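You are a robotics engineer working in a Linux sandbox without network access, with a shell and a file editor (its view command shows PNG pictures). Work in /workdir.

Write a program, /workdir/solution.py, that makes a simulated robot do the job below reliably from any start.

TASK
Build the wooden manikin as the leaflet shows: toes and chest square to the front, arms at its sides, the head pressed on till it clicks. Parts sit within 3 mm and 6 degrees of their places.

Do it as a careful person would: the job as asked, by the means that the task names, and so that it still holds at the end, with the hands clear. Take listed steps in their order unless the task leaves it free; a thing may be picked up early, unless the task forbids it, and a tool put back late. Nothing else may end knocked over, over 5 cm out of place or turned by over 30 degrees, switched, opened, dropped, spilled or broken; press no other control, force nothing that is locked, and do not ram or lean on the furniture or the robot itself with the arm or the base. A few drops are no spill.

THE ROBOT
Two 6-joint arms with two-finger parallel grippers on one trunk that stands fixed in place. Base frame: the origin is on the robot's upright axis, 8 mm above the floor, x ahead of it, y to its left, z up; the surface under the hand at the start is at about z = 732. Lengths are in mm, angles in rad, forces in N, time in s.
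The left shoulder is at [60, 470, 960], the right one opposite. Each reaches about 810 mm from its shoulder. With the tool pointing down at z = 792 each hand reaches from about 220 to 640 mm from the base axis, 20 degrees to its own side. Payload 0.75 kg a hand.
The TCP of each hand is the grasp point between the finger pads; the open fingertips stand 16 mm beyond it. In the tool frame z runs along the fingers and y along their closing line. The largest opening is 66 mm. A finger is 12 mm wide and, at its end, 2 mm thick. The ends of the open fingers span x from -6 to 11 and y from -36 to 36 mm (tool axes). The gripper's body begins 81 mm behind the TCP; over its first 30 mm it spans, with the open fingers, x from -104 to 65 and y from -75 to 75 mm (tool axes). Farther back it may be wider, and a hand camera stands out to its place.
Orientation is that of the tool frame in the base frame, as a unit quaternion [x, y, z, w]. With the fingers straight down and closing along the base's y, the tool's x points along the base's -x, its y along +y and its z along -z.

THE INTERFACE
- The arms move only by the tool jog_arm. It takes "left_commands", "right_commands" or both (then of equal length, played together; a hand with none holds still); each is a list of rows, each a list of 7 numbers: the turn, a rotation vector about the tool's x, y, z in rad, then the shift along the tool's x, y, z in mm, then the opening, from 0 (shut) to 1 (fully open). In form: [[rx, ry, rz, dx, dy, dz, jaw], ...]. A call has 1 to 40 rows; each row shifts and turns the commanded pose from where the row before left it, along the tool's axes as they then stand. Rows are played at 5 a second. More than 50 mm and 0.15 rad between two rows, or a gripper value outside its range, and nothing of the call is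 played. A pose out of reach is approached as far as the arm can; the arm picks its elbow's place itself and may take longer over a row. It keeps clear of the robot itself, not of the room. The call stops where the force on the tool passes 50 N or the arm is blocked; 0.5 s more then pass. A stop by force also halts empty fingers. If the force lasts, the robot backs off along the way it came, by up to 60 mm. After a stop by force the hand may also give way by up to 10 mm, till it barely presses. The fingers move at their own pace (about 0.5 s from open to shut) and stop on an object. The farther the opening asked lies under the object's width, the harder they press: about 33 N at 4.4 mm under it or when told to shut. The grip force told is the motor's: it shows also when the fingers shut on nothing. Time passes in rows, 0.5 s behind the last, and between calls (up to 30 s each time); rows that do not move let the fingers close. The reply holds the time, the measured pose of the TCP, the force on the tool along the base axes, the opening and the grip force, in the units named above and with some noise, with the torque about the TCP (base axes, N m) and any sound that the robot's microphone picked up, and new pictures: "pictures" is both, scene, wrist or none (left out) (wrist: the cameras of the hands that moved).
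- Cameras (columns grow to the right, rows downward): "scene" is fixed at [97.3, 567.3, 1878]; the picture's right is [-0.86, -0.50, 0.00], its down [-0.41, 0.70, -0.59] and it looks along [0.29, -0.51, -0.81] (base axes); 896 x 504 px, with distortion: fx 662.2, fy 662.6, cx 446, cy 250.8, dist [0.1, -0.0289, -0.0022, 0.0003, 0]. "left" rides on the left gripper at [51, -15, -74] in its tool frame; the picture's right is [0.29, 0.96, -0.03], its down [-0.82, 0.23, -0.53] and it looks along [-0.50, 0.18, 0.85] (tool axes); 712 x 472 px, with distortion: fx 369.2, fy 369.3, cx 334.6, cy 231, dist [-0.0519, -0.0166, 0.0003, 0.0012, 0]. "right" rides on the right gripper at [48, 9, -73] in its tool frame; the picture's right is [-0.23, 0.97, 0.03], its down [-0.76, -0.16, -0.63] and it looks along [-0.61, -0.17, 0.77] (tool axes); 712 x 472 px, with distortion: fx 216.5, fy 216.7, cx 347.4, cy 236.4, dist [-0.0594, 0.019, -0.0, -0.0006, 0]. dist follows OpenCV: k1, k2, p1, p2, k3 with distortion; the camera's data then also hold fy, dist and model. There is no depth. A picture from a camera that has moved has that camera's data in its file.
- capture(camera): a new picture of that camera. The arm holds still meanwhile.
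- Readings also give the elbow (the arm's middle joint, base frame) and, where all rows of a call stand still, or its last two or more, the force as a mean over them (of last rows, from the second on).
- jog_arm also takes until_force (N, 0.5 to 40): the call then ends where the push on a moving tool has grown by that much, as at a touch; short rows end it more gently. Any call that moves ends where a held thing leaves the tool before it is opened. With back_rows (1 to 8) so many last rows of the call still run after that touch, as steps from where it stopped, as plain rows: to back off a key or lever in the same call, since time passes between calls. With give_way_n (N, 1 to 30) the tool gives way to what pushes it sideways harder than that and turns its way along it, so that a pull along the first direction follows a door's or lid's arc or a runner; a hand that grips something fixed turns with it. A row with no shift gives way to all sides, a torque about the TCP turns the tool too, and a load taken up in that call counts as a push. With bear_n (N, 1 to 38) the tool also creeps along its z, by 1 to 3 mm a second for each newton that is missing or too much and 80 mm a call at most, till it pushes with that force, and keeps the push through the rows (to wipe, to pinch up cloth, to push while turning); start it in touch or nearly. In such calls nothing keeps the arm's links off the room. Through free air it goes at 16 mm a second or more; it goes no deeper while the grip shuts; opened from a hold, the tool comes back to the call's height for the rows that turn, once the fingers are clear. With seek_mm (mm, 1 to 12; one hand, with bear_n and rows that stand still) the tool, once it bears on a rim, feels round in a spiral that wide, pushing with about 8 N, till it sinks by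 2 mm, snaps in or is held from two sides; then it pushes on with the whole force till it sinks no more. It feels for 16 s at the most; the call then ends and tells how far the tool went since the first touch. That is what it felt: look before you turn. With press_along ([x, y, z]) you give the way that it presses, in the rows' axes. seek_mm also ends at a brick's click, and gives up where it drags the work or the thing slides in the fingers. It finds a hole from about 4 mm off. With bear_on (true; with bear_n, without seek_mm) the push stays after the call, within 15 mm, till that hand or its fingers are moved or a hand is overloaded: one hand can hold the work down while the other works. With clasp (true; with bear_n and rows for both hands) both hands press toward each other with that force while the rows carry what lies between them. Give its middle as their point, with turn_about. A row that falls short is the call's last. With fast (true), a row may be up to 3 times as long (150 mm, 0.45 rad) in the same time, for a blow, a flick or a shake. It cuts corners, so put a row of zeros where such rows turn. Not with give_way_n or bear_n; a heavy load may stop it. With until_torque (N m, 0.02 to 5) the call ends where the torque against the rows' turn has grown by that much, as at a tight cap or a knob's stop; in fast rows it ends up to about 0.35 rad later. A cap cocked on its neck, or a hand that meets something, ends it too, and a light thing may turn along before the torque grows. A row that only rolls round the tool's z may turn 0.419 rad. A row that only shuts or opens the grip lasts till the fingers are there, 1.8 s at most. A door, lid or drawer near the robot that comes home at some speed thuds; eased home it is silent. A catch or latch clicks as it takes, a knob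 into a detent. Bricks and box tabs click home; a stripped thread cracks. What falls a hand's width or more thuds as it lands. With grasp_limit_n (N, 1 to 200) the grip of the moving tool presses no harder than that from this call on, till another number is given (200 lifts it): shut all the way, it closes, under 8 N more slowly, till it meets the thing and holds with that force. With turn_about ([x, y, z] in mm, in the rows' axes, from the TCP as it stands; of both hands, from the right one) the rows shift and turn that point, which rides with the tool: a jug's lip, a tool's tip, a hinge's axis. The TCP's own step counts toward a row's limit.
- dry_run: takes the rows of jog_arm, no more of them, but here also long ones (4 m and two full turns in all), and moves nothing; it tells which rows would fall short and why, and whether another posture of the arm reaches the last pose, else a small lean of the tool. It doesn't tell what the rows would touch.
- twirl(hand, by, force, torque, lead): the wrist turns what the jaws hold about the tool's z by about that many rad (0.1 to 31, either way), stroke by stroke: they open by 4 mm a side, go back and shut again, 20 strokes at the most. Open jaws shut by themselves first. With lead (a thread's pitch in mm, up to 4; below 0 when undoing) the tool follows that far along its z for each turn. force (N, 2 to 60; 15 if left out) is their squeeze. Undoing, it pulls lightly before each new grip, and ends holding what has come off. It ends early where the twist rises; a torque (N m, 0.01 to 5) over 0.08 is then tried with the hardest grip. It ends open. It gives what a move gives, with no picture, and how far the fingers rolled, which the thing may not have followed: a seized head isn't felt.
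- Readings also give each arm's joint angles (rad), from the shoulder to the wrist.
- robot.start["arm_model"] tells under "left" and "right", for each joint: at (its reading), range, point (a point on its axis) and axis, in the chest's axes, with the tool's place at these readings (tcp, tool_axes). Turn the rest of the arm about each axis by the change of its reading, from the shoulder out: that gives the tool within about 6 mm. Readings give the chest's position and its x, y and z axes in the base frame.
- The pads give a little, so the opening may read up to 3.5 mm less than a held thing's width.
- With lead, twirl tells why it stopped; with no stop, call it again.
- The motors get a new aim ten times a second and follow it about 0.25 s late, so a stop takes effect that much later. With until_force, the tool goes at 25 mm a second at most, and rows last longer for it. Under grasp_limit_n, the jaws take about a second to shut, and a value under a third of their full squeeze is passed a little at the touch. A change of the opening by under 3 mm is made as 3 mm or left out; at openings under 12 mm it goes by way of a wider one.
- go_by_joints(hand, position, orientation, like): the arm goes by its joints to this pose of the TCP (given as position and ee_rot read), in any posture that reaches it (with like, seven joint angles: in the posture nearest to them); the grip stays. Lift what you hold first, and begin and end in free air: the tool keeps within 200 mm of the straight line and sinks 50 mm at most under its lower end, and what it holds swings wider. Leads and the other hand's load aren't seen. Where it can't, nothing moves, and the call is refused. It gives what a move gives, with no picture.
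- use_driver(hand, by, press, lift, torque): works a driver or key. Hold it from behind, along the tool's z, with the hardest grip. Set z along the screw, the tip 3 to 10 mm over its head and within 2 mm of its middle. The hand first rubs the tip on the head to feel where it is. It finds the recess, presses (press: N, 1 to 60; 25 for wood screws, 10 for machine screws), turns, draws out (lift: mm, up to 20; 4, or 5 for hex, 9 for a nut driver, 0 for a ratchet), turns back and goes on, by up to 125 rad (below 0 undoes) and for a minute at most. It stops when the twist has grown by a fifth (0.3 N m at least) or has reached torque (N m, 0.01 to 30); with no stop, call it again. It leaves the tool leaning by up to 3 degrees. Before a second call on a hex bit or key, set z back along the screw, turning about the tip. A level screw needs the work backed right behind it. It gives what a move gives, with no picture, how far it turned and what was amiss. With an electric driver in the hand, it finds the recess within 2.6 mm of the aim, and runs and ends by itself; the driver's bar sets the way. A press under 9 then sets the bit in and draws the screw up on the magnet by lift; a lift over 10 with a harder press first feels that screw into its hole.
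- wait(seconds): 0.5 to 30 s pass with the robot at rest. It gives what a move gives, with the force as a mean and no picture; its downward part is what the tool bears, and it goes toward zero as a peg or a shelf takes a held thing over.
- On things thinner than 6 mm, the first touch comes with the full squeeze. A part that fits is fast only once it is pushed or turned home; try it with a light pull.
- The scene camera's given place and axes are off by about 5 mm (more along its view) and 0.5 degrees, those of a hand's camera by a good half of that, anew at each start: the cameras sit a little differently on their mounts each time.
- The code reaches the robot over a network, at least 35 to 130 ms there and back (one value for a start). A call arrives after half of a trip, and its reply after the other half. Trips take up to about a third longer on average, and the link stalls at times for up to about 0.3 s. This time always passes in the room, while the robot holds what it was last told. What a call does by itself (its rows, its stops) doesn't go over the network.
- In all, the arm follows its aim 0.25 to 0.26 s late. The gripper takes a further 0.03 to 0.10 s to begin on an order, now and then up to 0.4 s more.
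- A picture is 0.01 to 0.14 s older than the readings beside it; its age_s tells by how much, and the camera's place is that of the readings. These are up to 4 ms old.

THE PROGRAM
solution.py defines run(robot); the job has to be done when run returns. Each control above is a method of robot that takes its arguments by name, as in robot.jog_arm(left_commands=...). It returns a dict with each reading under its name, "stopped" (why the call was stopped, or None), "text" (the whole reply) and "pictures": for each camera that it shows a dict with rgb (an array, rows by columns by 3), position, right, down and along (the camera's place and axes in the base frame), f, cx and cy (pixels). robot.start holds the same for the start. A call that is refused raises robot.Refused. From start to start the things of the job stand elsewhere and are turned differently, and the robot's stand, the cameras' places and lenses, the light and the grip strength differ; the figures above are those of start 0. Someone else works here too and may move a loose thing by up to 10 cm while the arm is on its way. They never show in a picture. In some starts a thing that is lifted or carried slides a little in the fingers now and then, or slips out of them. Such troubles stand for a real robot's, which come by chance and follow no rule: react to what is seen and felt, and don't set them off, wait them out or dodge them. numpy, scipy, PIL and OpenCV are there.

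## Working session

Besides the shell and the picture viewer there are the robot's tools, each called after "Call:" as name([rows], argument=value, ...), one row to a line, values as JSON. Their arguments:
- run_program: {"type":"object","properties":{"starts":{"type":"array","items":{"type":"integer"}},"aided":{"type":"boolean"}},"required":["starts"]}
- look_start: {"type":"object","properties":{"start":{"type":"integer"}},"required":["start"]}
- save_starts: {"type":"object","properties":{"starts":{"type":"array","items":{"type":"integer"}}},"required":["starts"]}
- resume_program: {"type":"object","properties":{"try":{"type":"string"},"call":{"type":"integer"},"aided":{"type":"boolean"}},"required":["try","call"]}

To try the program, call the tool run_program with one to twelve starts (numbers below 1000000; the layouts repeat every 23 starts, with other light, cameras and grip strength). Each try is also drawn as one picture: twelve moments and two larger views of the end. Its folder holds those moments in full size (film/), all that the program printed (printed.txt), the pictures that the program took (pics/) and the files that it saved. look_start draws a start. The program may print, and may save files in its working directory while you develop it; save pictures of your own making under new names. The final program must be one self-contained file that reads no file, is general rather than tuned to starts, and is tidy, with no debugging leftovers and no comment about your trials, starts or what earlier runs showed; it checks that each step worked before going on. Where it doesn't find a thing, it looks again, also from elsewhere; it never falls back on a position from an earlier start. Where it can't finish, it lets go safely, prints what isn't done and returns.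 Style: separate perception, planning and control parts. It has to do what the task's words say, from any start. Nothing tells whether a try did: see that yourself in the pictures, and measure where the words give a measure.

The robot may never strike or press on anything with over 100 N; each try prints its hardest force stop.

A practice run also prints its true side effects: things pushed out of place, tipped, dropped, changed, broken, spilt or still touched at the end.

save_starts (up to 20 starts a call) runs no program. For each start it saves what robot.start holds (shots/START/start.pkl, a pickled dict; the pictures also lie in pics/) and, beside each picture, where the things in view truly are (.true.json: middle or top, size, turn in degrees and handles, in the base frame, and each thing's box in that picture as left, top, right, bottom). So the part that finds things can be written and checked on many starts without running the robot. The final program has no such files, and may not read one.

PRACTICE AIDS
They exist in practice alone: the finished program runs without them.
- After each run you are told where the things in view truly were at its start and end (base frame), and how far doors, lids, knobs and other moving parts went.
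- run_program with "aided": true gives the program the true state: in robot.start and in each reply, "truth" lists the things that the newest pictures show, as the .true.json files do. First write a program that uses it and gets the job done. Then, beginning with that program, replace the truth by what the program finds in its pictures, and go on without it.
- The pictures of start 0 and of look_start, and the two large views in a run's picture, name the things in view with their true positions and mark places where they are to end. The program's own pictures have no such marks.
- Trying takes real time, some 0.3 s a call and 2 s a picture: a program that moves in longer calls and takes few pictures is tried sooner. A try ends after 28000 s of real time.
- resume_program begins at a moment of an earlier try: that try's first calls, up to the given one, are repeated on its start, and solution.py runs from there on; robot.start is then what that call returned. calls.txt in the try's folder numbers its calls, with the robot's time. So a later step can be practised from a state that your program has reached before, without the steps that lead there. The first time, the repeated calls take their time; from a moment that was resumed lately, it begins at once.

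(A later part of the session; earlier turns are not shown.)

```bash
cd /workdir && cat src/00_head.py src/10_kinematics.py src/20_shapes.py
```

```text
"""Builds the wooden manikin with two arms.

The program calibrates both arms from their own pictures, finds the board, the plinth and the
parts by fitting their shapes to those pictures, and then threads one part after the other onto
its pin while the free hand watches from the side.

Sections: geometry, kinematics, shapes, perception, planning, control, the job.
Lengths are in mm and angles in rad; a pose is a 4 x 4 matrix in the base frame.
"""
import functools
import itertools
from dataclasses import dataclass, field, replace

import cv2
import numpy as np
from scipy import ndimage
from scipy.spatial import ConvexHull, cKDTree
from scipy.spatial.transform import Rotation

SIDES = ("left", "right")
UP = np.array([0.0, 0.0, 1.0])
DEG = np.pi / 180


class Trouble(Exception):
    """A step did not work out; the message tells what was seen or felt."""


# ======================================================================================
# Geometry
# ======================================================================================

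def unit(v):
    v = np.asarray(v, float)
    return v / np.maximum(np.linalg.norm(v, axis=-1, keepdims=True), 1e-12)


def length(v):
    return np.linalg.norm(v, axis=-1)


def angle_between(a, b):
    return np.arccos(np.clip(np.sum(unit(a) * unit(b), axis=-1), -1, 1))


def wrap(angle, period=2 * np.pi):
    return (angle + period / 2) % period - period / 2


def about(axis, angle):
    """Rotation matrices about the coordinate axis 0, 1 or 2."""
    angle = np.asarray(angle, float)
    i, j = (axis + 1) % 3, (axis + 2) % 3
    out = np.zeros(angle.shape + (3, 3))
    out[..., axis, axis] = 1
    out[..., i, i] = out[..., j, j] = np.cos(angle)
    out[..., j, i] = np.sin(angle)
    out[..., i, j] = -np.sin(angle)
    return out


def rotation(vector):
    return cv2.Rodrigues(np.array(vector, float))[0]


def rotation_vector(matrix):
    return Rotation.from_matrix(matrix).as_rotvec()


def swing(a, b):
    """The smallest rotation that takes direction a to direction b."""
    return rotation(unit(np.cross(a, b)) * angle_between(a, b))


def pose_of(turn=np.eye(3), place=(0, 0, 0)):
    turn, place = np.asarray(turn, float), np.asarray(place, float)
    out = np.zeros(np.broadcast_shapes(turn.shape[:-2], place.shape[:-1]) + (4, 4))
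    out[..., :3, :3], out[..., :3, 3], out[..., 3, 3] = turn, place, 1
    return out


def shift(offset):
    return pose_of(place=offset)


def spin(angle):
    return pose_of(about(2, angle))


def pointing(azimuth, pitch, roll):
    """Tool poses that point along an azimuth and down by a pitch; at roll 0 the camera is below."""
    return pose_of(about(2, azimuth) @ about(1, np.pi / 2 + np.asarray(pitch)) @ about(2, roll))


def combinations_of(*values):
    return [column.ravel() for column in np.meshgrid(*values, indexing="ij")]


def full_turn(count):
    return np.arange(count) * 2 * np.pi / count


def inverse(pose):
    back = np.swapaxes(pose[..., :3, :3], -1, -2)
    return pose_of(back, -(back @ pose[..., :3, 3:])[..., 0])


def apply(pose, points):
    """Points given in a pose's frame, in the outer frame; a stack of poses gives a stack."""
    if pose.ndim == 2:
        return points @ pose[:3, :3].T + pose[:3, 3]
    return points @ np.swapaxes(pose[..., :3, :3], -1, -2) + pose[..., None, :3, 3]


def nudged(pose, twist):
    """A pose turned about its own origin and shifted, both in base axes."""
    return pose_of(rotation(twist[:3]) @ pose[:3, :3], pose[:3, 3] + twist[3:])


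def twist_between(start, end):
    return np.r_[rotation_vector(end[:3, :3] @ start[:3, :3].T), end[:3, 3] - start[:3, 3]]


def heading(pose):
    return np.arctan2(pose[1, 0], pose[0, 0])


def straight_line(start, end, step, turn=0.05):
    """Poses from just after start to end, at most one step and one turn apart."""
    twist = twist_between(start, end)
    count = max(1, int(np.ceil(max(length(twist[3:]) / step, length(twist[:3]) / turn))))
    return np.array([nudged(start, twist * (k + 1) / count) for k in range(count)])


# ======================================================================================
# Kinematics
# ======================================================================================

class Chain:
    """One arm: waist, shoulder, elbow and a three-joint wrist.

    Joint values are those that the motors read. The true angles differ from them by constant
    offsets, and the arm's foot stands a little off its place. The calibration finds both;
    "read" poses leave them out, as the robot itself does.
    """
    MOTORS = [0, 1, 3, 4, 5, 6]

    def __init__(self, model, chest):
        points = np.array(model["point"], float) + chest
        hand = np.sign(model["axis"][0][2])
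        self.signs = np.array([hand, 1, 1, hand, 1, hand])
        self.low, self.high = np.sort(np.array(model["range"])[self.MOTORS].T * self.signs, axis=0)
        self.shoulder = points[1]
        self.upper = length(points[3] - points[1])
        self.fore = length(points[5] - points[3])
        self.tool = length(np.array(model["tcp"]) + chest - points[5])
        self.crank = model["at"][3] - angle_between(points[3] - points[1], points[5] - points[3])
        self.offsets, self.foot = np.zeros(6), np.eye(4)

    def correct(self, offsets, twist):
        self.offsets = offsets.copy()
        self.foot = nudged(shift(self.shoulder), twist) @ shift(-self.shoulder)

    def from_reading(self, angles):
        return np.array(angles, float)[self.MOTORS] * self.signs

    def to_reading(self, q):
        return np.insert(q * self.signs, 2, 0.0).tolist()

    def read_frames(self, q):
        """Upper arm, forearm and tool; each link reaches along its frame's z."""
        waist = about(2, q[..., 0])
        upper, fore = waist @ about(1, q[..., 1] + self.crank), waist @ about(1, q[..., 1] + q[..., 2])
        tool = fore @ about(2, q[..., 3]) @ about(1, q[..., 4]) @ about(2, q[..., 5])
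        elbow = self.shoulder + self.upper * upper[..., 2]
        tcp = elbow + self.fore * fore[..., 2] + self.tool * tool[..., 2]
        return pose_of(upper, self.shoulder), pose_of(fore, elbow), pose_of(tool, tcp)

    def frames(self, q):
        return [self.foot @ frame for frame in self.read_frames(q + self.offsets)]

    def read_pose(self, q):
        return self.read_frames(q)[2]

    def pose(self, q):
        return self.foot @ self.read_pose(q + self.offsets)

    def jacobian(self, q, point=(0, 0, 0)):
        """Turn of the tool and shift of a point in the tool's frame, for each joint (6 x 6)."""
        _, fore, tool = self.read_frames(q)
        wrist = apply(fore, UP * self.fore)
        axes = np.array([UP, fore[:3, 1], fore[:3, 1], fore[:3, 2], (fore @ spin(q[3]))[:3, 1], tool[:3, 2]])
        pivots = np.array([self.shoulder, self.shoulder, fore[:3, 3], wrist, wrist, wrist])
        return np.vstack([axes.T, np.cross(axes, apply(tool, np.asarray(point)) - pivots).T])

    def solve_read(self, pose):
        """Joint values for read poses, elbow up and wrist bent forward; NaN if out of reach."""
        wrist = pose[..., :3, 3] - self.tool * pose[..., :3, 2] - self.shoulder
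        cosine = (length(wrist) ** 2 - self.upper ** 2 - self.fore ** 2) / (2 * self.upper * self.fore)
        fold = np.where(np.abs(cosine) < 1, np.arccos(np.clip(cosine, -1, 1)), np.nan)
        waist = np.arctan2(wrist[..., 1], wrist[..., 0])
        shoulder = (np.arctan2(length(wrist[..., :2]), wrist[..., 2]) - self.crank
                    - np.arctan2(self.fore * np.sin(fold), self.upper + self.fore * np.cos(fold)))
        elbow = fold + self.crank
        rest = np.swapaxes(about(2, waist) @ about(1, shoulder + elbow), -1, -2) @ pose[..., :3, :3]
        return np.stack([waist, shoulder, elbow,
                         np.arctan2(rest[..., 1, 2], rest[..., 0, 2]),
                         np.arccos(np.clip(rest[..., 2, 2], -1, 1)),
                         np.arctan2(rest[..., 2, 1], -rest[..., 2, 0])], axis=-1)

    def solve(self, pose):
        return self.solve_read(inverse(self.foot) @ pose) - self.offsets

    def within_limits(self, q, margin=0.06):
        """Whether joints are in range, with elbow and wrist bent and the wrist off the waist's axis."""
        stretched = (q[..., 2] < self.crank + 0.2 + margin) | (q[..., 4] < 0.17 + margin)
        out = self.upper * np.sin(q[..., 1] + self.crank) + self.fore * np.sin(q[..., 1] + q[..., 2])
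        return np.all((q > self.low + margin) & (q < self.high - margin), axis=-1) & ~stretched & (out > 120 + 200 * margin)


# ======================================================================================
# Shapes
# ======================================================================================

class Solid:
    """A convex body."""

    def __init__(self, corners):
        self.hull = hull = ConvexHull(corners)
        self.corners = hull.points[hull.vertices]
        planes = np.unique(hull.equations.round(4), axis=0)
        self.normals, self.levels = planes[:, :3], planes[:, 3]
        self.middle = (self.corners.min(axis=0) + self.corners.max(axis=0)) / 2
        self.radius = length(self.corners - self.middle).max()

    def moved(self, pose):
        return Solid(apply(pose, self.corners))

    def distance(self, points):
        """How far points are outside; near edges it tells a little less than the truth."""
        return (points @ self.normals.T + self.levels).max(axis=-1)

    def hides(self, eye, points, margin):
        """Which points lie in or behind the body, grown by a margin, as seen from the eye."""
        rays = points - eye
        along = np.clip(rays @ (self.middle - eye) / np.sum(rays * rays, axis=-1), 0, 1)
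        near = length(eye + along[:, None] * rays - self.middle) < self.radius + 2 * abs(margin)
        if near.any():
            slope = rays[near] @ self.normals.T + 1e-12
            crossing = (margin - self.normals @ eye - self.levels) / slope
            enters = np.where(slope < 0, crossing, 0).max(axis=1, initial=0)
            near[near] = enters < np.where(slope > 0, crossing, 1).min(axis=1, initial=1)
        return near

    def skin(self, spacing):
        """Points all over the surface."""
        points = [self.corners]
        for a, b, c in self.hull.points[self.hull.simplices]:
            steps = np.linspace(0, 1, 2 + int(1.5 * length([a - b, b - c, c - a]).max() / spacing))
            u, v = combinations_of(steps, steps)
            points.append((a + np.outer(u, b - a) + np.outer(v, c - a))[u + v < 1.001])
        return thinned(np.concatenate(points), spacing)

    def edges(self, spacing):
        """Rows of a point on an edge, the edge's direction and the normals of its two faces."""
        hull = self.hull
        face, corner = np.nonzero(hull.neighbors > np.arange(len(hull.neighbors))[:, None])
        start, end = (hull.points[hull.simplices[face, (corner + k) % 3]] for k in (1, 2))
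        one, other = hull.equations[face, :3], hull.equations[hull.neighbors[face, corner], :3]
        count = np.where(angle_between(one, other) > 0.01, np.ceil(length(end - start) / spacing), 0).astype(int)
        edge = np.repeat(np.arange(len(count)), count)
        share = (np.arange(len(edge)) - (np.cumsum(count) - count)[edge] + 0.5) / count[edge]
        return np.stack([start[edge] + share[:, None] * (end - start)[edge], unit(end - start)[edge],
                         one[edge], other[edge]], axis=1)


class Shape:
    """Convex solids, and marks on their upward faces as rows of a point and a direction."""

    def __init__(self, solids, marks, spacing):
        self.solids, self.marks, self.spacing = solids, marks, spacing
        self.corners = np.concatenate([solid.corners for solid in solids])

    def distance(self, points):
        return np.min([solid.distance(points) for solid in self.solids], axis=0)

    def edges(self):
        """The solids' edges, less those buried in a neighbour."""
        rows = np.concatenate([solid.edges(self.spacing) for solid in self.solids])
        return rows[self.distance(rows[:, 0] + 0.3 * unit(rows[:, 2] + rows[:, 3])) > 0.05]

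    def skin(self):
        return np.concatenate([solid.skin(1.5 * self.spacing) for solid in self.solids])

    def layer(self, inner, outer, step):
        """Points of a grid whose distance from the surface lies in the given range."""
        low, high = self.corners.min(axis=0) - outer, self.corners.max(axis=0) + outer
        grid = np.array(combinations_of(*(np.arange(a, b, step) for a, b in zip(low, high)))).T
        grid += (low + high) / 2 - grid.mean(axis=0)
        distance = self.distance(grid)
        return grid[(distance > inner) & (distance < outer)]

    def filling(self):
        return self.layer(-np.inf, 0.0, 2.0)

    def outline(self, eye):
        """Points of the outline and the marks that an eye sees, and directions across them."""
        facing = np.einsum("ni,nki->nk", self.edges[:, 0] - eye, self.edges[:, 2:])
        rim = self.edges[facing[:, 0] * facing[:, 1] < 0]
        marks = self.marks[unit(eye - self.marks[:, 0])[:, 2] > 0.35]
        points, along = np.concatenate([rim[:, :2], marks]).swapaxes(0, 1)
        rays = unit(points - eye)
        across = np.cross(along, rays)
        keep, across = length(across) > 0.3, unit(across)
        probes = np.concatenate([rim[:, 0] + 0.5 * unit(rim[:, 2] + rim[:, 3]) + 4 * rays[:len(rim)], marks[:, 0] + 0.3 * UP])
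        for solid in self.solids:
            keep &= ~solid.hides(eye, probes, 0.0)
        return points[keep], across[keep]


def thinned(points, spacing):
    return points[np.unique(np.floor(points / spacing) @ [1, 1e4, 1e8], return_index=True)[1]]


@functools.lru_cache(maxsize=256)
def coarse_skin(solid):
    return solid.skin(8.0 if solid.radius < 70 else 15.0)


def block(x, y, z):
    return Solid(np.array(list(itertools.product(x, y, z)), float))


def turned(profile, x=0.0, y=0.0, oval=1.0, sides=24):
    """The convex pieces of a lathe-turned body, from its radii at rising heights."""
    heights, radii = np.array(list(profile.items()), float).T
    rings = np.stack([x + oval * np.outer(radii, np.cos(full_turn(sides))),
                      y + np.outer(radii, np.sin(full_turn(sides))), np.outer(heights, np.ones(sides))], axis=-1)
    waists = 1 + np.flatnonzero(np.diff(np.diff(radii) / np.diff(heights)) > 1e-6)
    return [Solid(rings[low:high + 1].reshape(-1, 3)) for low, high in itertools.pairwise([0, *waists, len(rings)])]


def loop(corners, count):
    """Marks along a closed line, so many to each of its sides."""
    corners = np.array(corners, float)
    sides = np.roll(corners, -1, axis=0) - corners
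    return np.concatenate([np.stack([corners + (k + 0.5) / count * sides, unit(sides)], axis=1) for k in range(count)])


FULL_OPENING = 66.0
FINGER_SECTIONS = [((-1.5, 9.5), (0, 2), 15.5), ((-25, 21), (1.5, 21.5), -40),
                   ((-34, 25), (2, 24), -58), ((-25, 18), (2, 24), -85)]
PALM = [block((-36, 32), (-75, 75), (-135, -70)), block((-115, -30), (-26, 26), (-140, -85)),
        block((-45, 45), (-45, 45), (-235, -135))]
LINK = [block((-45, 45), (-45, 45), (z, z + 120)) for z in (-50, 70, 190)]


@functools.lru_cache(maxsize=None)
def fingers(width):
    return [Solid(np.array([(x, side * (width / 2 + y), z) for xs, ys, z in FINGER_SECTIONS for x in xs for y in ys]))
            for side in (1, -1)]


@functools.lru_cache(maxsize=None)
def camera_housing(x, y, z):
    return block((20, x + 16), (y - 14, y + 14), (z - 24, z + 10))


def hand_back(mount):
    """The hand without its fingers, in the tool's frame."""
    return PALM + [camera_housing(*mount[:3, 3].round())]
```

```bash
cd /workdir && cat src/22_manikin.py src/30_views.py src/32_fitting.py
```

```text
# The kit at its usual size. A part's frame lies at the lower mouth of its bore, with z along the
# bore and the figure's front towards -y.
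HEIGHT = {"plinth": 17.3, "shin": 56.0, "thigh": 58.0, "hip": 32.7, "waist": 14.85, "chest": 48.0, "arm": 14.5}
ROD_TOP, LEG_SPREAD, SPINE_TOP = 147.0, 11.65, 107.5
SHOULDER_SPREAD, SHOULDER_SEAT, SHOULDER_TOP = 29.5, 28.5, 45.0
BOARD = (250.0, 135.0, 10.0)
POSTS, POST_SEAT = [(-215, 90), (180, 70)], 120.0
PEGS = [(-60, 60), (40, 60), (105, 50), (-162, 40), (-138, 40), (-190, -70), (-120, -70), (120, -70), (190, -70)]
LABEL = [(x, y, HEIGHT["plinth"]) for x, y in ((-20.5, -35), (20.5, -35), (20.5, -48.5), (-20.5, -48.5))]
ROUND_PARTS = ("thigh", "waist", "head")


def pin(low, high, x=0.0, y=0.0):
    return turned({low: 1.8, high - 2: 1.8, high: 0.9}, x, y, sides=12)


def kit_solids():
    disc = turned({0: 62, 12.5: 62, HEIGHT["plinth"]: 55}, sides=32)
    foot = [(side * (x - bevel), y + bevel, z) for side in (1, -1) for x, y in ((6.3, -5), (7.8, -21.5), (4.3, -31.7))
            for z, bevel in ((0, 0), (6, 0), (7.7, 1.3))]
    limb = (turned({-82: 2.5, -81: 3.3, -56: 5.4, -49.3: 4, -45.5: 5, -42: 3.8, -40: 4.7, -7: 6.1, 7: 5.3, 11: 2.3}, sides=16)
            + turned({-101.4: 1.6, -92: 5.4, -86: 5.2, -82: 3.6}, oval=0.53, sides=16))
    slant = shift([12.1, 0, 0]) @ pose_of(about(1, -4 * DEG))
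    return {
        "board": ([block((-BOARD[0], BOARD[0]), (-BOARD[1], BOARD[1]), (-1, BOARD[2] - 1))]
                  + [turned({BOARD[2]: 3.5, POST_SEAT: 3.5}, x, y, sides=12)[0] for x, y in POSTS]),
        "disc": disc,
        "plinth": disc + pin(17, ROD_TOP, LEG_SPREAD) + pin(17, ROD_TOP, -LEG_SPREAD),
        "shin": turned({0: 7.3, 7: 7.3, 13: 5.4, 40: 8.2, 56: 6.3})[::-1] + [Solid(np.array(foot))],
        "thigh": turned({0: 4.5, 2: 6.5, 5: 7.5, 8: 7, 10.4: 6, 10.5: 7.4, 46: 10.6, 58: 8})[::-1],
        "hip": turned({0: 13.3, 8: 14.9, 20: 13.3, 31.5: 9.8, 32.7: 8}, oval=1.6) + pin(32, SPINE_TOP),
        "waist": turned({0: 7.5, 3: 9.8, 7.4: 10.75, 11.85: 9.8, 14.85: 7.5}),
        "chest": (turned({0: 9.3, 30: 13.3, 40: 14, 45: 11.3, 48: 5.3}, oval=1.5) + [block((-33, 33), (-4, 4), (26, SHOULDER_SEAT))]
                  + pin(28, SHOULDER_TOP, SHOULDER_SPREAD) + pin(28, SHOULDER_TOP, -SHOULDER_SPREAD)),
        "arm": turned({0: 4.9, 3.7: 7.1, 7.25: 7.35, 10.5: 7, 14.5: 4.5}) + [solid.moved(slant) for solid in limb],
        "head": turned({0: 5.6, 9: 5.6, 15: 9.3, 25: 12, 32: 12.8, 38: 10.5, 42: 6.5, 44: 2})[::-1],
    }


KIT = kit_solids()


@functools.lru_cache(maxsize=None)
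def kit_shape(name, scale):
    marks = np.zeros((0, 2, 3))
    if name == "plinth":
        marks = loop(LABEL, 10)
    elif name in HEIGHT and name != "hip":
        marks = loop(about(2, full_turn(12)) @ [2.4, 0, HEIGHT[name]], 1)
    return Shape([Solid(solid.corners * scale) for solid in KIT[name]], marks * [[scale], [1]],
                 12.0 if name == "board" else 2.0)


@functools.lru_cache(maxsize=None)
def resting_poses(name, scale):
    """The ways in which a part can rest on the plane z = 0, with its weight over the origin."""
    shape = kit_shape(name, scale)
    hull, weight = Solid(shape.corners), shape.filling.mean(axis=0)
    heights = -(hull.normals @ weight + hull.levels)
    steady = hull.distance(weight + hull.normals * heights[:, None]) < 0.02
    downs = [-UP] * (name != "arm")
    for down in hull.normals[steady & (heights < 30)][np.argsort(heights[steady & (heights < 30)])]:
        if name in ROUND_PARTS:
            down = np.array([length(down[:2]), 0, -abs(down[2]) if name == "waist" else down[2]])
        if all(angle_between(down, other) > 0.5 for other in downs):
            downs.append(down)
    turns = [swing(down + [1e-6, 0, 0], -UP) for down in downs]
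    return [pose_of(turn, [*-(turn @ weight)[:2], -(shape.corners @ turn[2]).min()]) for turn in turns]


@dataclass(eq=False)
class Thing:
    """A thing of the kit, where it is, and how much of its outline the pictures last bore out."""
    name: str
    scale: float
    pose: np.ndarray
    support: float = 0.0

    @property
    def shape(self):
        return kit_shape(self.name, self.scale)

    @property
    def middle(self):
        return apply(self.pose, self.shape.solids[0].middle)

    def at(self, *point):
        """The thing's frame, moved to a point that is given at the kit's usual size."""
        return self.pose @ shift(np.multiply(point, self.scale))

    def adjust(self, change):
        pivot = shift(self.middle)
        self.pose = (nudged(pivot, change[:6]) @ inverse(pivot) @ self.pose
                     @ shift(-change[6] * self.shape.solids[0].middle))
        self.scale *= 1 + change[6]


# ======================================================================================
# Perception: pictures and calibration
# ======================================================================================

class View:
    """A picture with its lens and the pose from which it was taken."""

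    def __init__(self, picture, side, q=None, width=None):
        self.rgb = np.ascontiguousarray(picture["rgb"], np.uint8)
        self.side, self.q, self.width = side, q, width
        self.f = float(picture["f"])
        self.focal = np.array([self.f, picture.get("fy", self.f)])
        self.centre = np.array([picture["cx"], picture["cy"]], float)
        self.dist = np.array(picture.get("dist", np.zeros(5)), float)
        axes = np.array([picture["right"], picture["down"], picture["along"]], float).T
        self.told = pose_of(Rotation.from_matrix(axes).as_matrix(), picture["position"])
        self.pose, self.tool = self.told, None
        self.other_hand = []

    def place_on(self, chain, mount):
        self.tool = chain.pose(self.q)
        self.pose = self.tool @ mount

    @property
    def hands(self):
        """The robot's parts that may cover something, as pose, solids and a margin."""
        return [(self.tool, fingers(round(self.width)), 1.5)] + self.other_hand

    @property
    def eye(self):
        return self.pose[:3, 3]

    def to_pixels(self, local):
        """Pixels of points in the camera's frame; points beside or behind it land far outside."""
        flat = local[..., :2] / np.maximum(local[..., 2:], 1e-3)
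        x, y = flat[..., 0], flat[..., 1]
        r2 = np.minimum(x * x + y * y, self.widest ** 2)
        k1, k2, p1, p2, k3 = self.dist.tolist()
        radial = 1 + r2 * (k1 + r2 * (k2 + r2 * k3))
        skew = np.clip(2 * (p1 * y + p2 * x), -0.05, 0.05)
        bent = np.stack([x * (radial + skew) + p2 * r2, y * (radial + skew) + p1 * r2], axis=-1)
        return np.clip(bent * self.focal.astype(bent.dtype) + self.centre.astype(bent.dtype), -3e4, 3e4)

    def lens_table(self):
        """Undistorted and distorted radii, as far as the lens model rises."""
        radius = np.linspace(0, 4, 2001)
        k1, k2, _, _, k3 = self.dist
        bent = radius * (1 + k1 * radius ** 2 + k2 * radius ** 4 + k3 * radius ** 6)
        count = np.argmax(np.r_[np.diff(bent) < 0.25 * radius[1], True]) + 1
        return radius[:count], bent[:count]

    @property
    def widest(self):
        return float(self.lens_table[0][-1])

    def project(self, points):
        return self.to_pixels(apply(inverse(self.pose).astype(points.dtype), points))

    def local_rays(self, pixels):
        bent = (np.asarray(pixels, float) - self.centre) / self.focal
        radius, table = self.lens_table
        wanted = bent
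        for _ in range(3):
            flat = unit(wanted) * np.interp(length(wanted), table, radius)[..., None]
            rays = np.concatenate([flat, np.ones_like(flat[..., :1])], axis=-1)
            wanted = wanted + bent - (self.to_pixels(rays) - self.centre) / self.focal
        return unit(rays)

    def rays(self, pixels):
        return self.local_rays(pixels) @ self.pose[:3, :3].T

    def shows(self, pixels, border=3):
        """Which pixels lie inside the picture, where the lens model holds."""
        rows, columns = self.rgb.shape[:2]
        inside = np.all((pixels >= border) & (pixels < [columns - border, rows - border]), axis=-1)
        return inside & (length((pixels - self.centre) / self.focal) < 0.97 * self.lens_table[1][-1])


def find_features(view):
    """Rays and descriptors of the picture's corners and blobs, leaving out the black robot."""
    bright = cv2.erode((cv2.blur(view.rgb.max(axis=2), (5, 5)) > 75).astype(np.uint8), np.ones((3, 3)))
    robot = cv2.morphologyEx(1 - bright, cv2.MORPH_OPEN, np.ones((17, 17)))
    sift = cv2.SIFT_create(1000, contrastThreshold=0.025, enable_precise_upscale=True)
    keys, codes = sift.detectAndCompute(cv2.cvtColor(view.rgb, cv2.COLOR_RGB2GRAY),
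                                        1 - cv2.dilate(robot, np.ones((13, 13))))
    if len(keys) < 2:
        return np.zeros((0, 3)), np.zeros((0, 128), np.float32)
    pixels = np.array([key.pt for key in keys])
    keep = view.shows(pixels)
    return view.local_rays(pixels[keep]), np.sqrt(codes / codes.sum(axis=1, keepdims=True))[keep]


def match_views(views):
    """For features seen twice: the two views' numbers and the rays in each camera's frame."""
    features = [find_features(view) for view in views]
    found = []
    for i, j in itertools.combinations(range(len(views)), 2):
        likeness = features[i][1] @ features[j][1].T
        if min(likeness.shape) < 2:
            continue
        own, partner = np.arange(len(likeness)), likeness.argmax(axis=1)
        best, mutual = likeness[own, partner], likeness.argmax(axis=0)[partner] == own
        likeness[own, partner] = 0
        good = mutual & (1 - best < 0.55 * (1 - likeness.max(axis=1)))
        if good.sum() >= 12:
            found.append((np.full(good.sum(), i), np.full(good.sum(), j),
                          features[i][0][good], features[j][0][partner[good]]))
    if not found:
        raise Trouble("the pictures share no features")
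    return [np.concatenate(column) for column in zip(*found)]


def calibrate(views, chains):
    """Finds the arms' errors and the cameras' mounts at which the rays to each feature meet.

    Corrects the chains and the views' poses. Returns the mounts and the features' places.
    """
    first, second, rays_a, rays_b = match_views(views)
    focal = np.array([view.f for view in views])
    told = {}
    for side, chain in chains.items():
        mounts = np.array([inverse(chain.read_pose(v.q)) @ v.told for v in views if v.side == side])
        told[side] = pose_of(Rotation.from_matrix(mounts[:, :3, :3]).mean().as_matrix(), mounts[:, :3, 3].mean(axis=0))
    spread = np.tile([0.02, 0.012, 0.015, 0.07, 0.025, 0.07] + ([0.004] * 3 + [3.0] * 3) * 2, len(chains))

    def mounts_for(values):
        return {side: nudged(told[side], own[12:]) for side, own in zip(chains, values.reshape(-1, 18))}

    def lines(values):
        mounts = mounts_for(values)
        for chain, own in zip(chains.values(), values.reshape(-1, 18)):
            chain.correct(own[:6], own[6:12])
        for view in views:
            view.place_on(chains[view.side], mounts[view.side])
        poses = np.array([view.pose for view in views])
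        return (poses[first, :3, 3], np.einsum("nij,nj->ni", poses[first, :3, :3], rays_a),
                poses[second, :3, 3], np.einsum("nij,nj->ni", poses[second, :3, :3], rays_b))

    def misses(values):
        eye_a, a, eye_b, b = lines(values)
        across_a, across_b = np.cross(eye_b - eye_a, a), np.cross(eye_b - eye_a, b)
        scale = np.hypot(length(across_b) / focal[first], length(across_a) / focal[second])
        return np.sum(across_a * b, axis=1) / np.maximum(scale, 0.05)

    values = np.zeros(len(spread))
    for tolerance in (20, 10, 5, 3, 2, 1, 0.7, 0.5, 0.5, 0.5, 0.5):
        miss = misses(values)
        slope = np.stack([misses(values + 1e-3 * row) - miss for row in np.diag(spread)], axis=1) * 1e3
        weight = 0.25 / (tolerance * (1 + (miss / tolerance) ** 2)) ** 2
        values -= spread * np.linalg.solve((slope.T * weight) @ slope + np.eye(len(spread)),
                                           (slope.T * weight) @ miss + values / spread)
    meeting = np.abs(misses(values)) < 0.5
    if meeting.mean() < 0.3:
        raise Trouble("the pictures do not agree on the arms' calibration")
    return mounts_for(values), landmarks(*(part[meeting] for part in lines(values)))


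def landmarks(eye_a, a, eye_b, b):
    """Places at which several well-spread pairs of rays meet."""
    normal = np.cross(a, b)
    reach = np.sum(np.cross(eye_b - eye_a, b) * normal, axis=1) / np.maximum(length(normal) ** 2, 1e-9)
    points = (eye_a + reach[:, None] * a)[(length(normal) > 0.15) & (reach > 100) & (reach < 1200)]
    _, cell, count = np.unique(np.floor(points / 8), axis=0, return_inverse=True, return_counts=True)
    means = np.stack([np.bincount(cell, column) / count for column in points.T], axis=1)
    return means[count >= 4]


# ======================================================================================
# Perception: fitting shapes to pictures
# ======================================================================================

def sample(image, pixels, smooth=cv2.INTER_LINEAR):
    return cv2.remap(image, pixels.astype(np.float32), None, smooth, borderMode=cv2.BORDER_REPLICATE)


def hidden(eye, points, bodies):
    """Which points an eye can't see for the bodies, given as pose, solids and a margin."""
    covered = np.zeros(len(points), bool)
    for pose, solids, margin in bodies:
        back = inverse(pose)
        local_eye, local_points = apply(back, eye), apply(back, points)
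        for solid in solids:
            covered |= solid.hides(local_eye, local_points, margin)
    return covered


def find_edges(view, points, outward, reach):
    """Looks across an outline for edges that run along it.

    Gives for each point the offsets and strengths of the four best edges, and a pixel's size.
    """
    pixels = view.project(points)
    across = (view.project(points + 0.1 * outward) - pixels) * 10
    along = unit(view.project(points + 0.1 * np.cross(outward, unit(points - view.eye))) - pixels)
    count = int(np.clip(2 * reach * np.median(length(across)), 6, 40))
    offsets = np.linspace(-reach, reach, 2 * count + 1)
    lines = pixels[:, None] + offsets[:, None] * across[:, None]
    (left, top), (right, bottom) = np.maximum(lines.min(axis=(0, 1)) - 6, 0).astype(int), lines.max(axis=(0, 1)).astype(int) + 7
    image = cv2.GaussianBlur(view.rgb[top:bottom, left:right].astype(np.float32), (5, 5), 0.7)
    lines -= [left, top]
    span = np.maximum(0.8, 0.7 * length(across) * reach / count)[:, None, None]

    def contrast(direction):
        ahead, behind = (sample(image, lines + way * span * direction[:, None], cv2.INTER_CUBIC) for way in (1, -1))
        grey = (ahead - behind).mean(axis=2)
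        return np.hypot(grey, 1.5 * length(ahead - behind - grey[..., None])) / (40 + ahead.mean(axis=(1, 2)))[:, None]

    rise = contrast(along[:, ::-1] * [1, -1])
    before, here, after = rise[:, :-2], rise[:, 1:-1], rise[:, 2:]
    clean = np.maximum(here - contrast(along)[:, 1:-1], 0) * ((here > before) & (here >= after))
    places = offsets[1:-1] + reach / count * (after - before) / np.maximum(2 * (2 * here - before - after), 1e-9) * (clean > 0)
    best = np.argsort(-clean, axis=1)[:, :4]
    strength = np.take_along_axis(clean, best, axis=1)
    return np.take_along_axis(places, best, axis=1), strength ** 2 / (strength ** 2 + 0.04 ** 2), 1 / length(across)


def doubt(tilt=0.0, turn=0.0, aside=0.0, height=0.0, size=0.0):
    """How far a thing may be off in each of its seven unknowns."""
    return np.array([tilt, tilt, turn, aside, aside, height, size])


def outline_evidence(things, views, others, reach):
    """The edges near the things' outlines, and how each unknown would move these outlines.

    After the things' own unknowns come a small shift for each view and a shift of the other arm
    against the arm that took the first view.
    """
    rows, own = [], 7 * len(things)
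    for v, view in enumerate(views):
        for t, thing in enumerate(things):
            points, outward = thing.shape.outline(apply(inverse(thing.pose), view.eye))
            points, outward = apply(thing.pose, points), outward @ thing.pose[:3, :3].T
            keep = view.shows(view.project(points), 5)
            cover = [(one.pose, one.shape.solids, 0.0) for one in (*things, *others) if one is not thing]
            keep[keep] = ~hidden(view.eye, (points + 1.5 * unit(view.eye - points))[keep], view.hands + cover)
            if keep.sum() >= 5:
                levers, outward = points[keep] - thing.middle, outward[keep]
                effect = np.zeros((len(levers), own + 3 * len(views) + 3))
                effect[:, 7 * t:7 * t + 7] = np.c_[np.cross(levers, outward), outward, np.sum(levers * outward, axis=1)]
                effect[:, own + 3 * v:own + 3 * v + 3] = outward
                effect[:, -3:] = outward * (view.side != views[0].side)
                rows.append((np.full(len(levers), t), effect, *find_edges(view, points[keep], outward, reach)))
    return [np.concatenate(column) for column in zip(*rows)]


def fit(doubts, views, others=(), reaches=(5.0, 2.0)):
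    """Moves things, given with their doubts, till their outlines lie on edges in the views.

    Notes each one's support. The other things only count as covering them.
    """
    things, own = list(doubts), 7 * len(doubts)
    spread = np.r_[np.ravel(list(doubts.values())), np.full(3 * len(views), 0.35), np.full(3, 0.8)]
    total, chance = np.zeros(len(spread)), np.random.default_rng(0)
    for reach in reaches:
        for thing in things:
            thing.support = 0.0
        evidence = outline_evidence(things, views, [one for one in others if one not in doubts], reach)
        if not evidence:
            return
        owner, effect, offsets, strength, pixel = evidence
        effect, sharp = effect * spread, np.hypot(0.5 * pixel, 0.3)
        guesses = np.zeros((1 if reach < 3 else 16, len(spread)))
        guesses[1:, :own] = chance.normal(size=(len(guesses) - 1, own))
        for blur in np.linspace(0.3 * reach, 0, 8).tolist() + [0, 0]:
            width = np.hypot(sharp, blur)
            match = strength * np.exp(-0.5 * ((offsets - (guesses @ effect.T)[..., None]) / width[:, None]) ** 2)
            share = 0.3 * match / ((0.1 + match.sum(axis=2)) * width ** 2)[..., None]
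            guesses = np.array([np.linalg.solve((effect.T * one.sum(axis=1)) @ effect + np.eye(len(spread)),
                                                (one * offsets).sum(axis=1) @ effect - total) for one in share])
        best = np.argmax(0.3 * np.log(0.1 + match.sum(axis=2)).sum(axis=1) - 0.5 * length(guesses + total) ** 2)
        total[:own] += guesses[best, :own]
        for t, thing in enumerate(things):
            thing.adjust((guesses[best] * spread)[7 * t:7 * t + 7])
            thing.support = match[best, owner == t].max(axis=1).sum() / max(np.sum(owner == t), 20)
```

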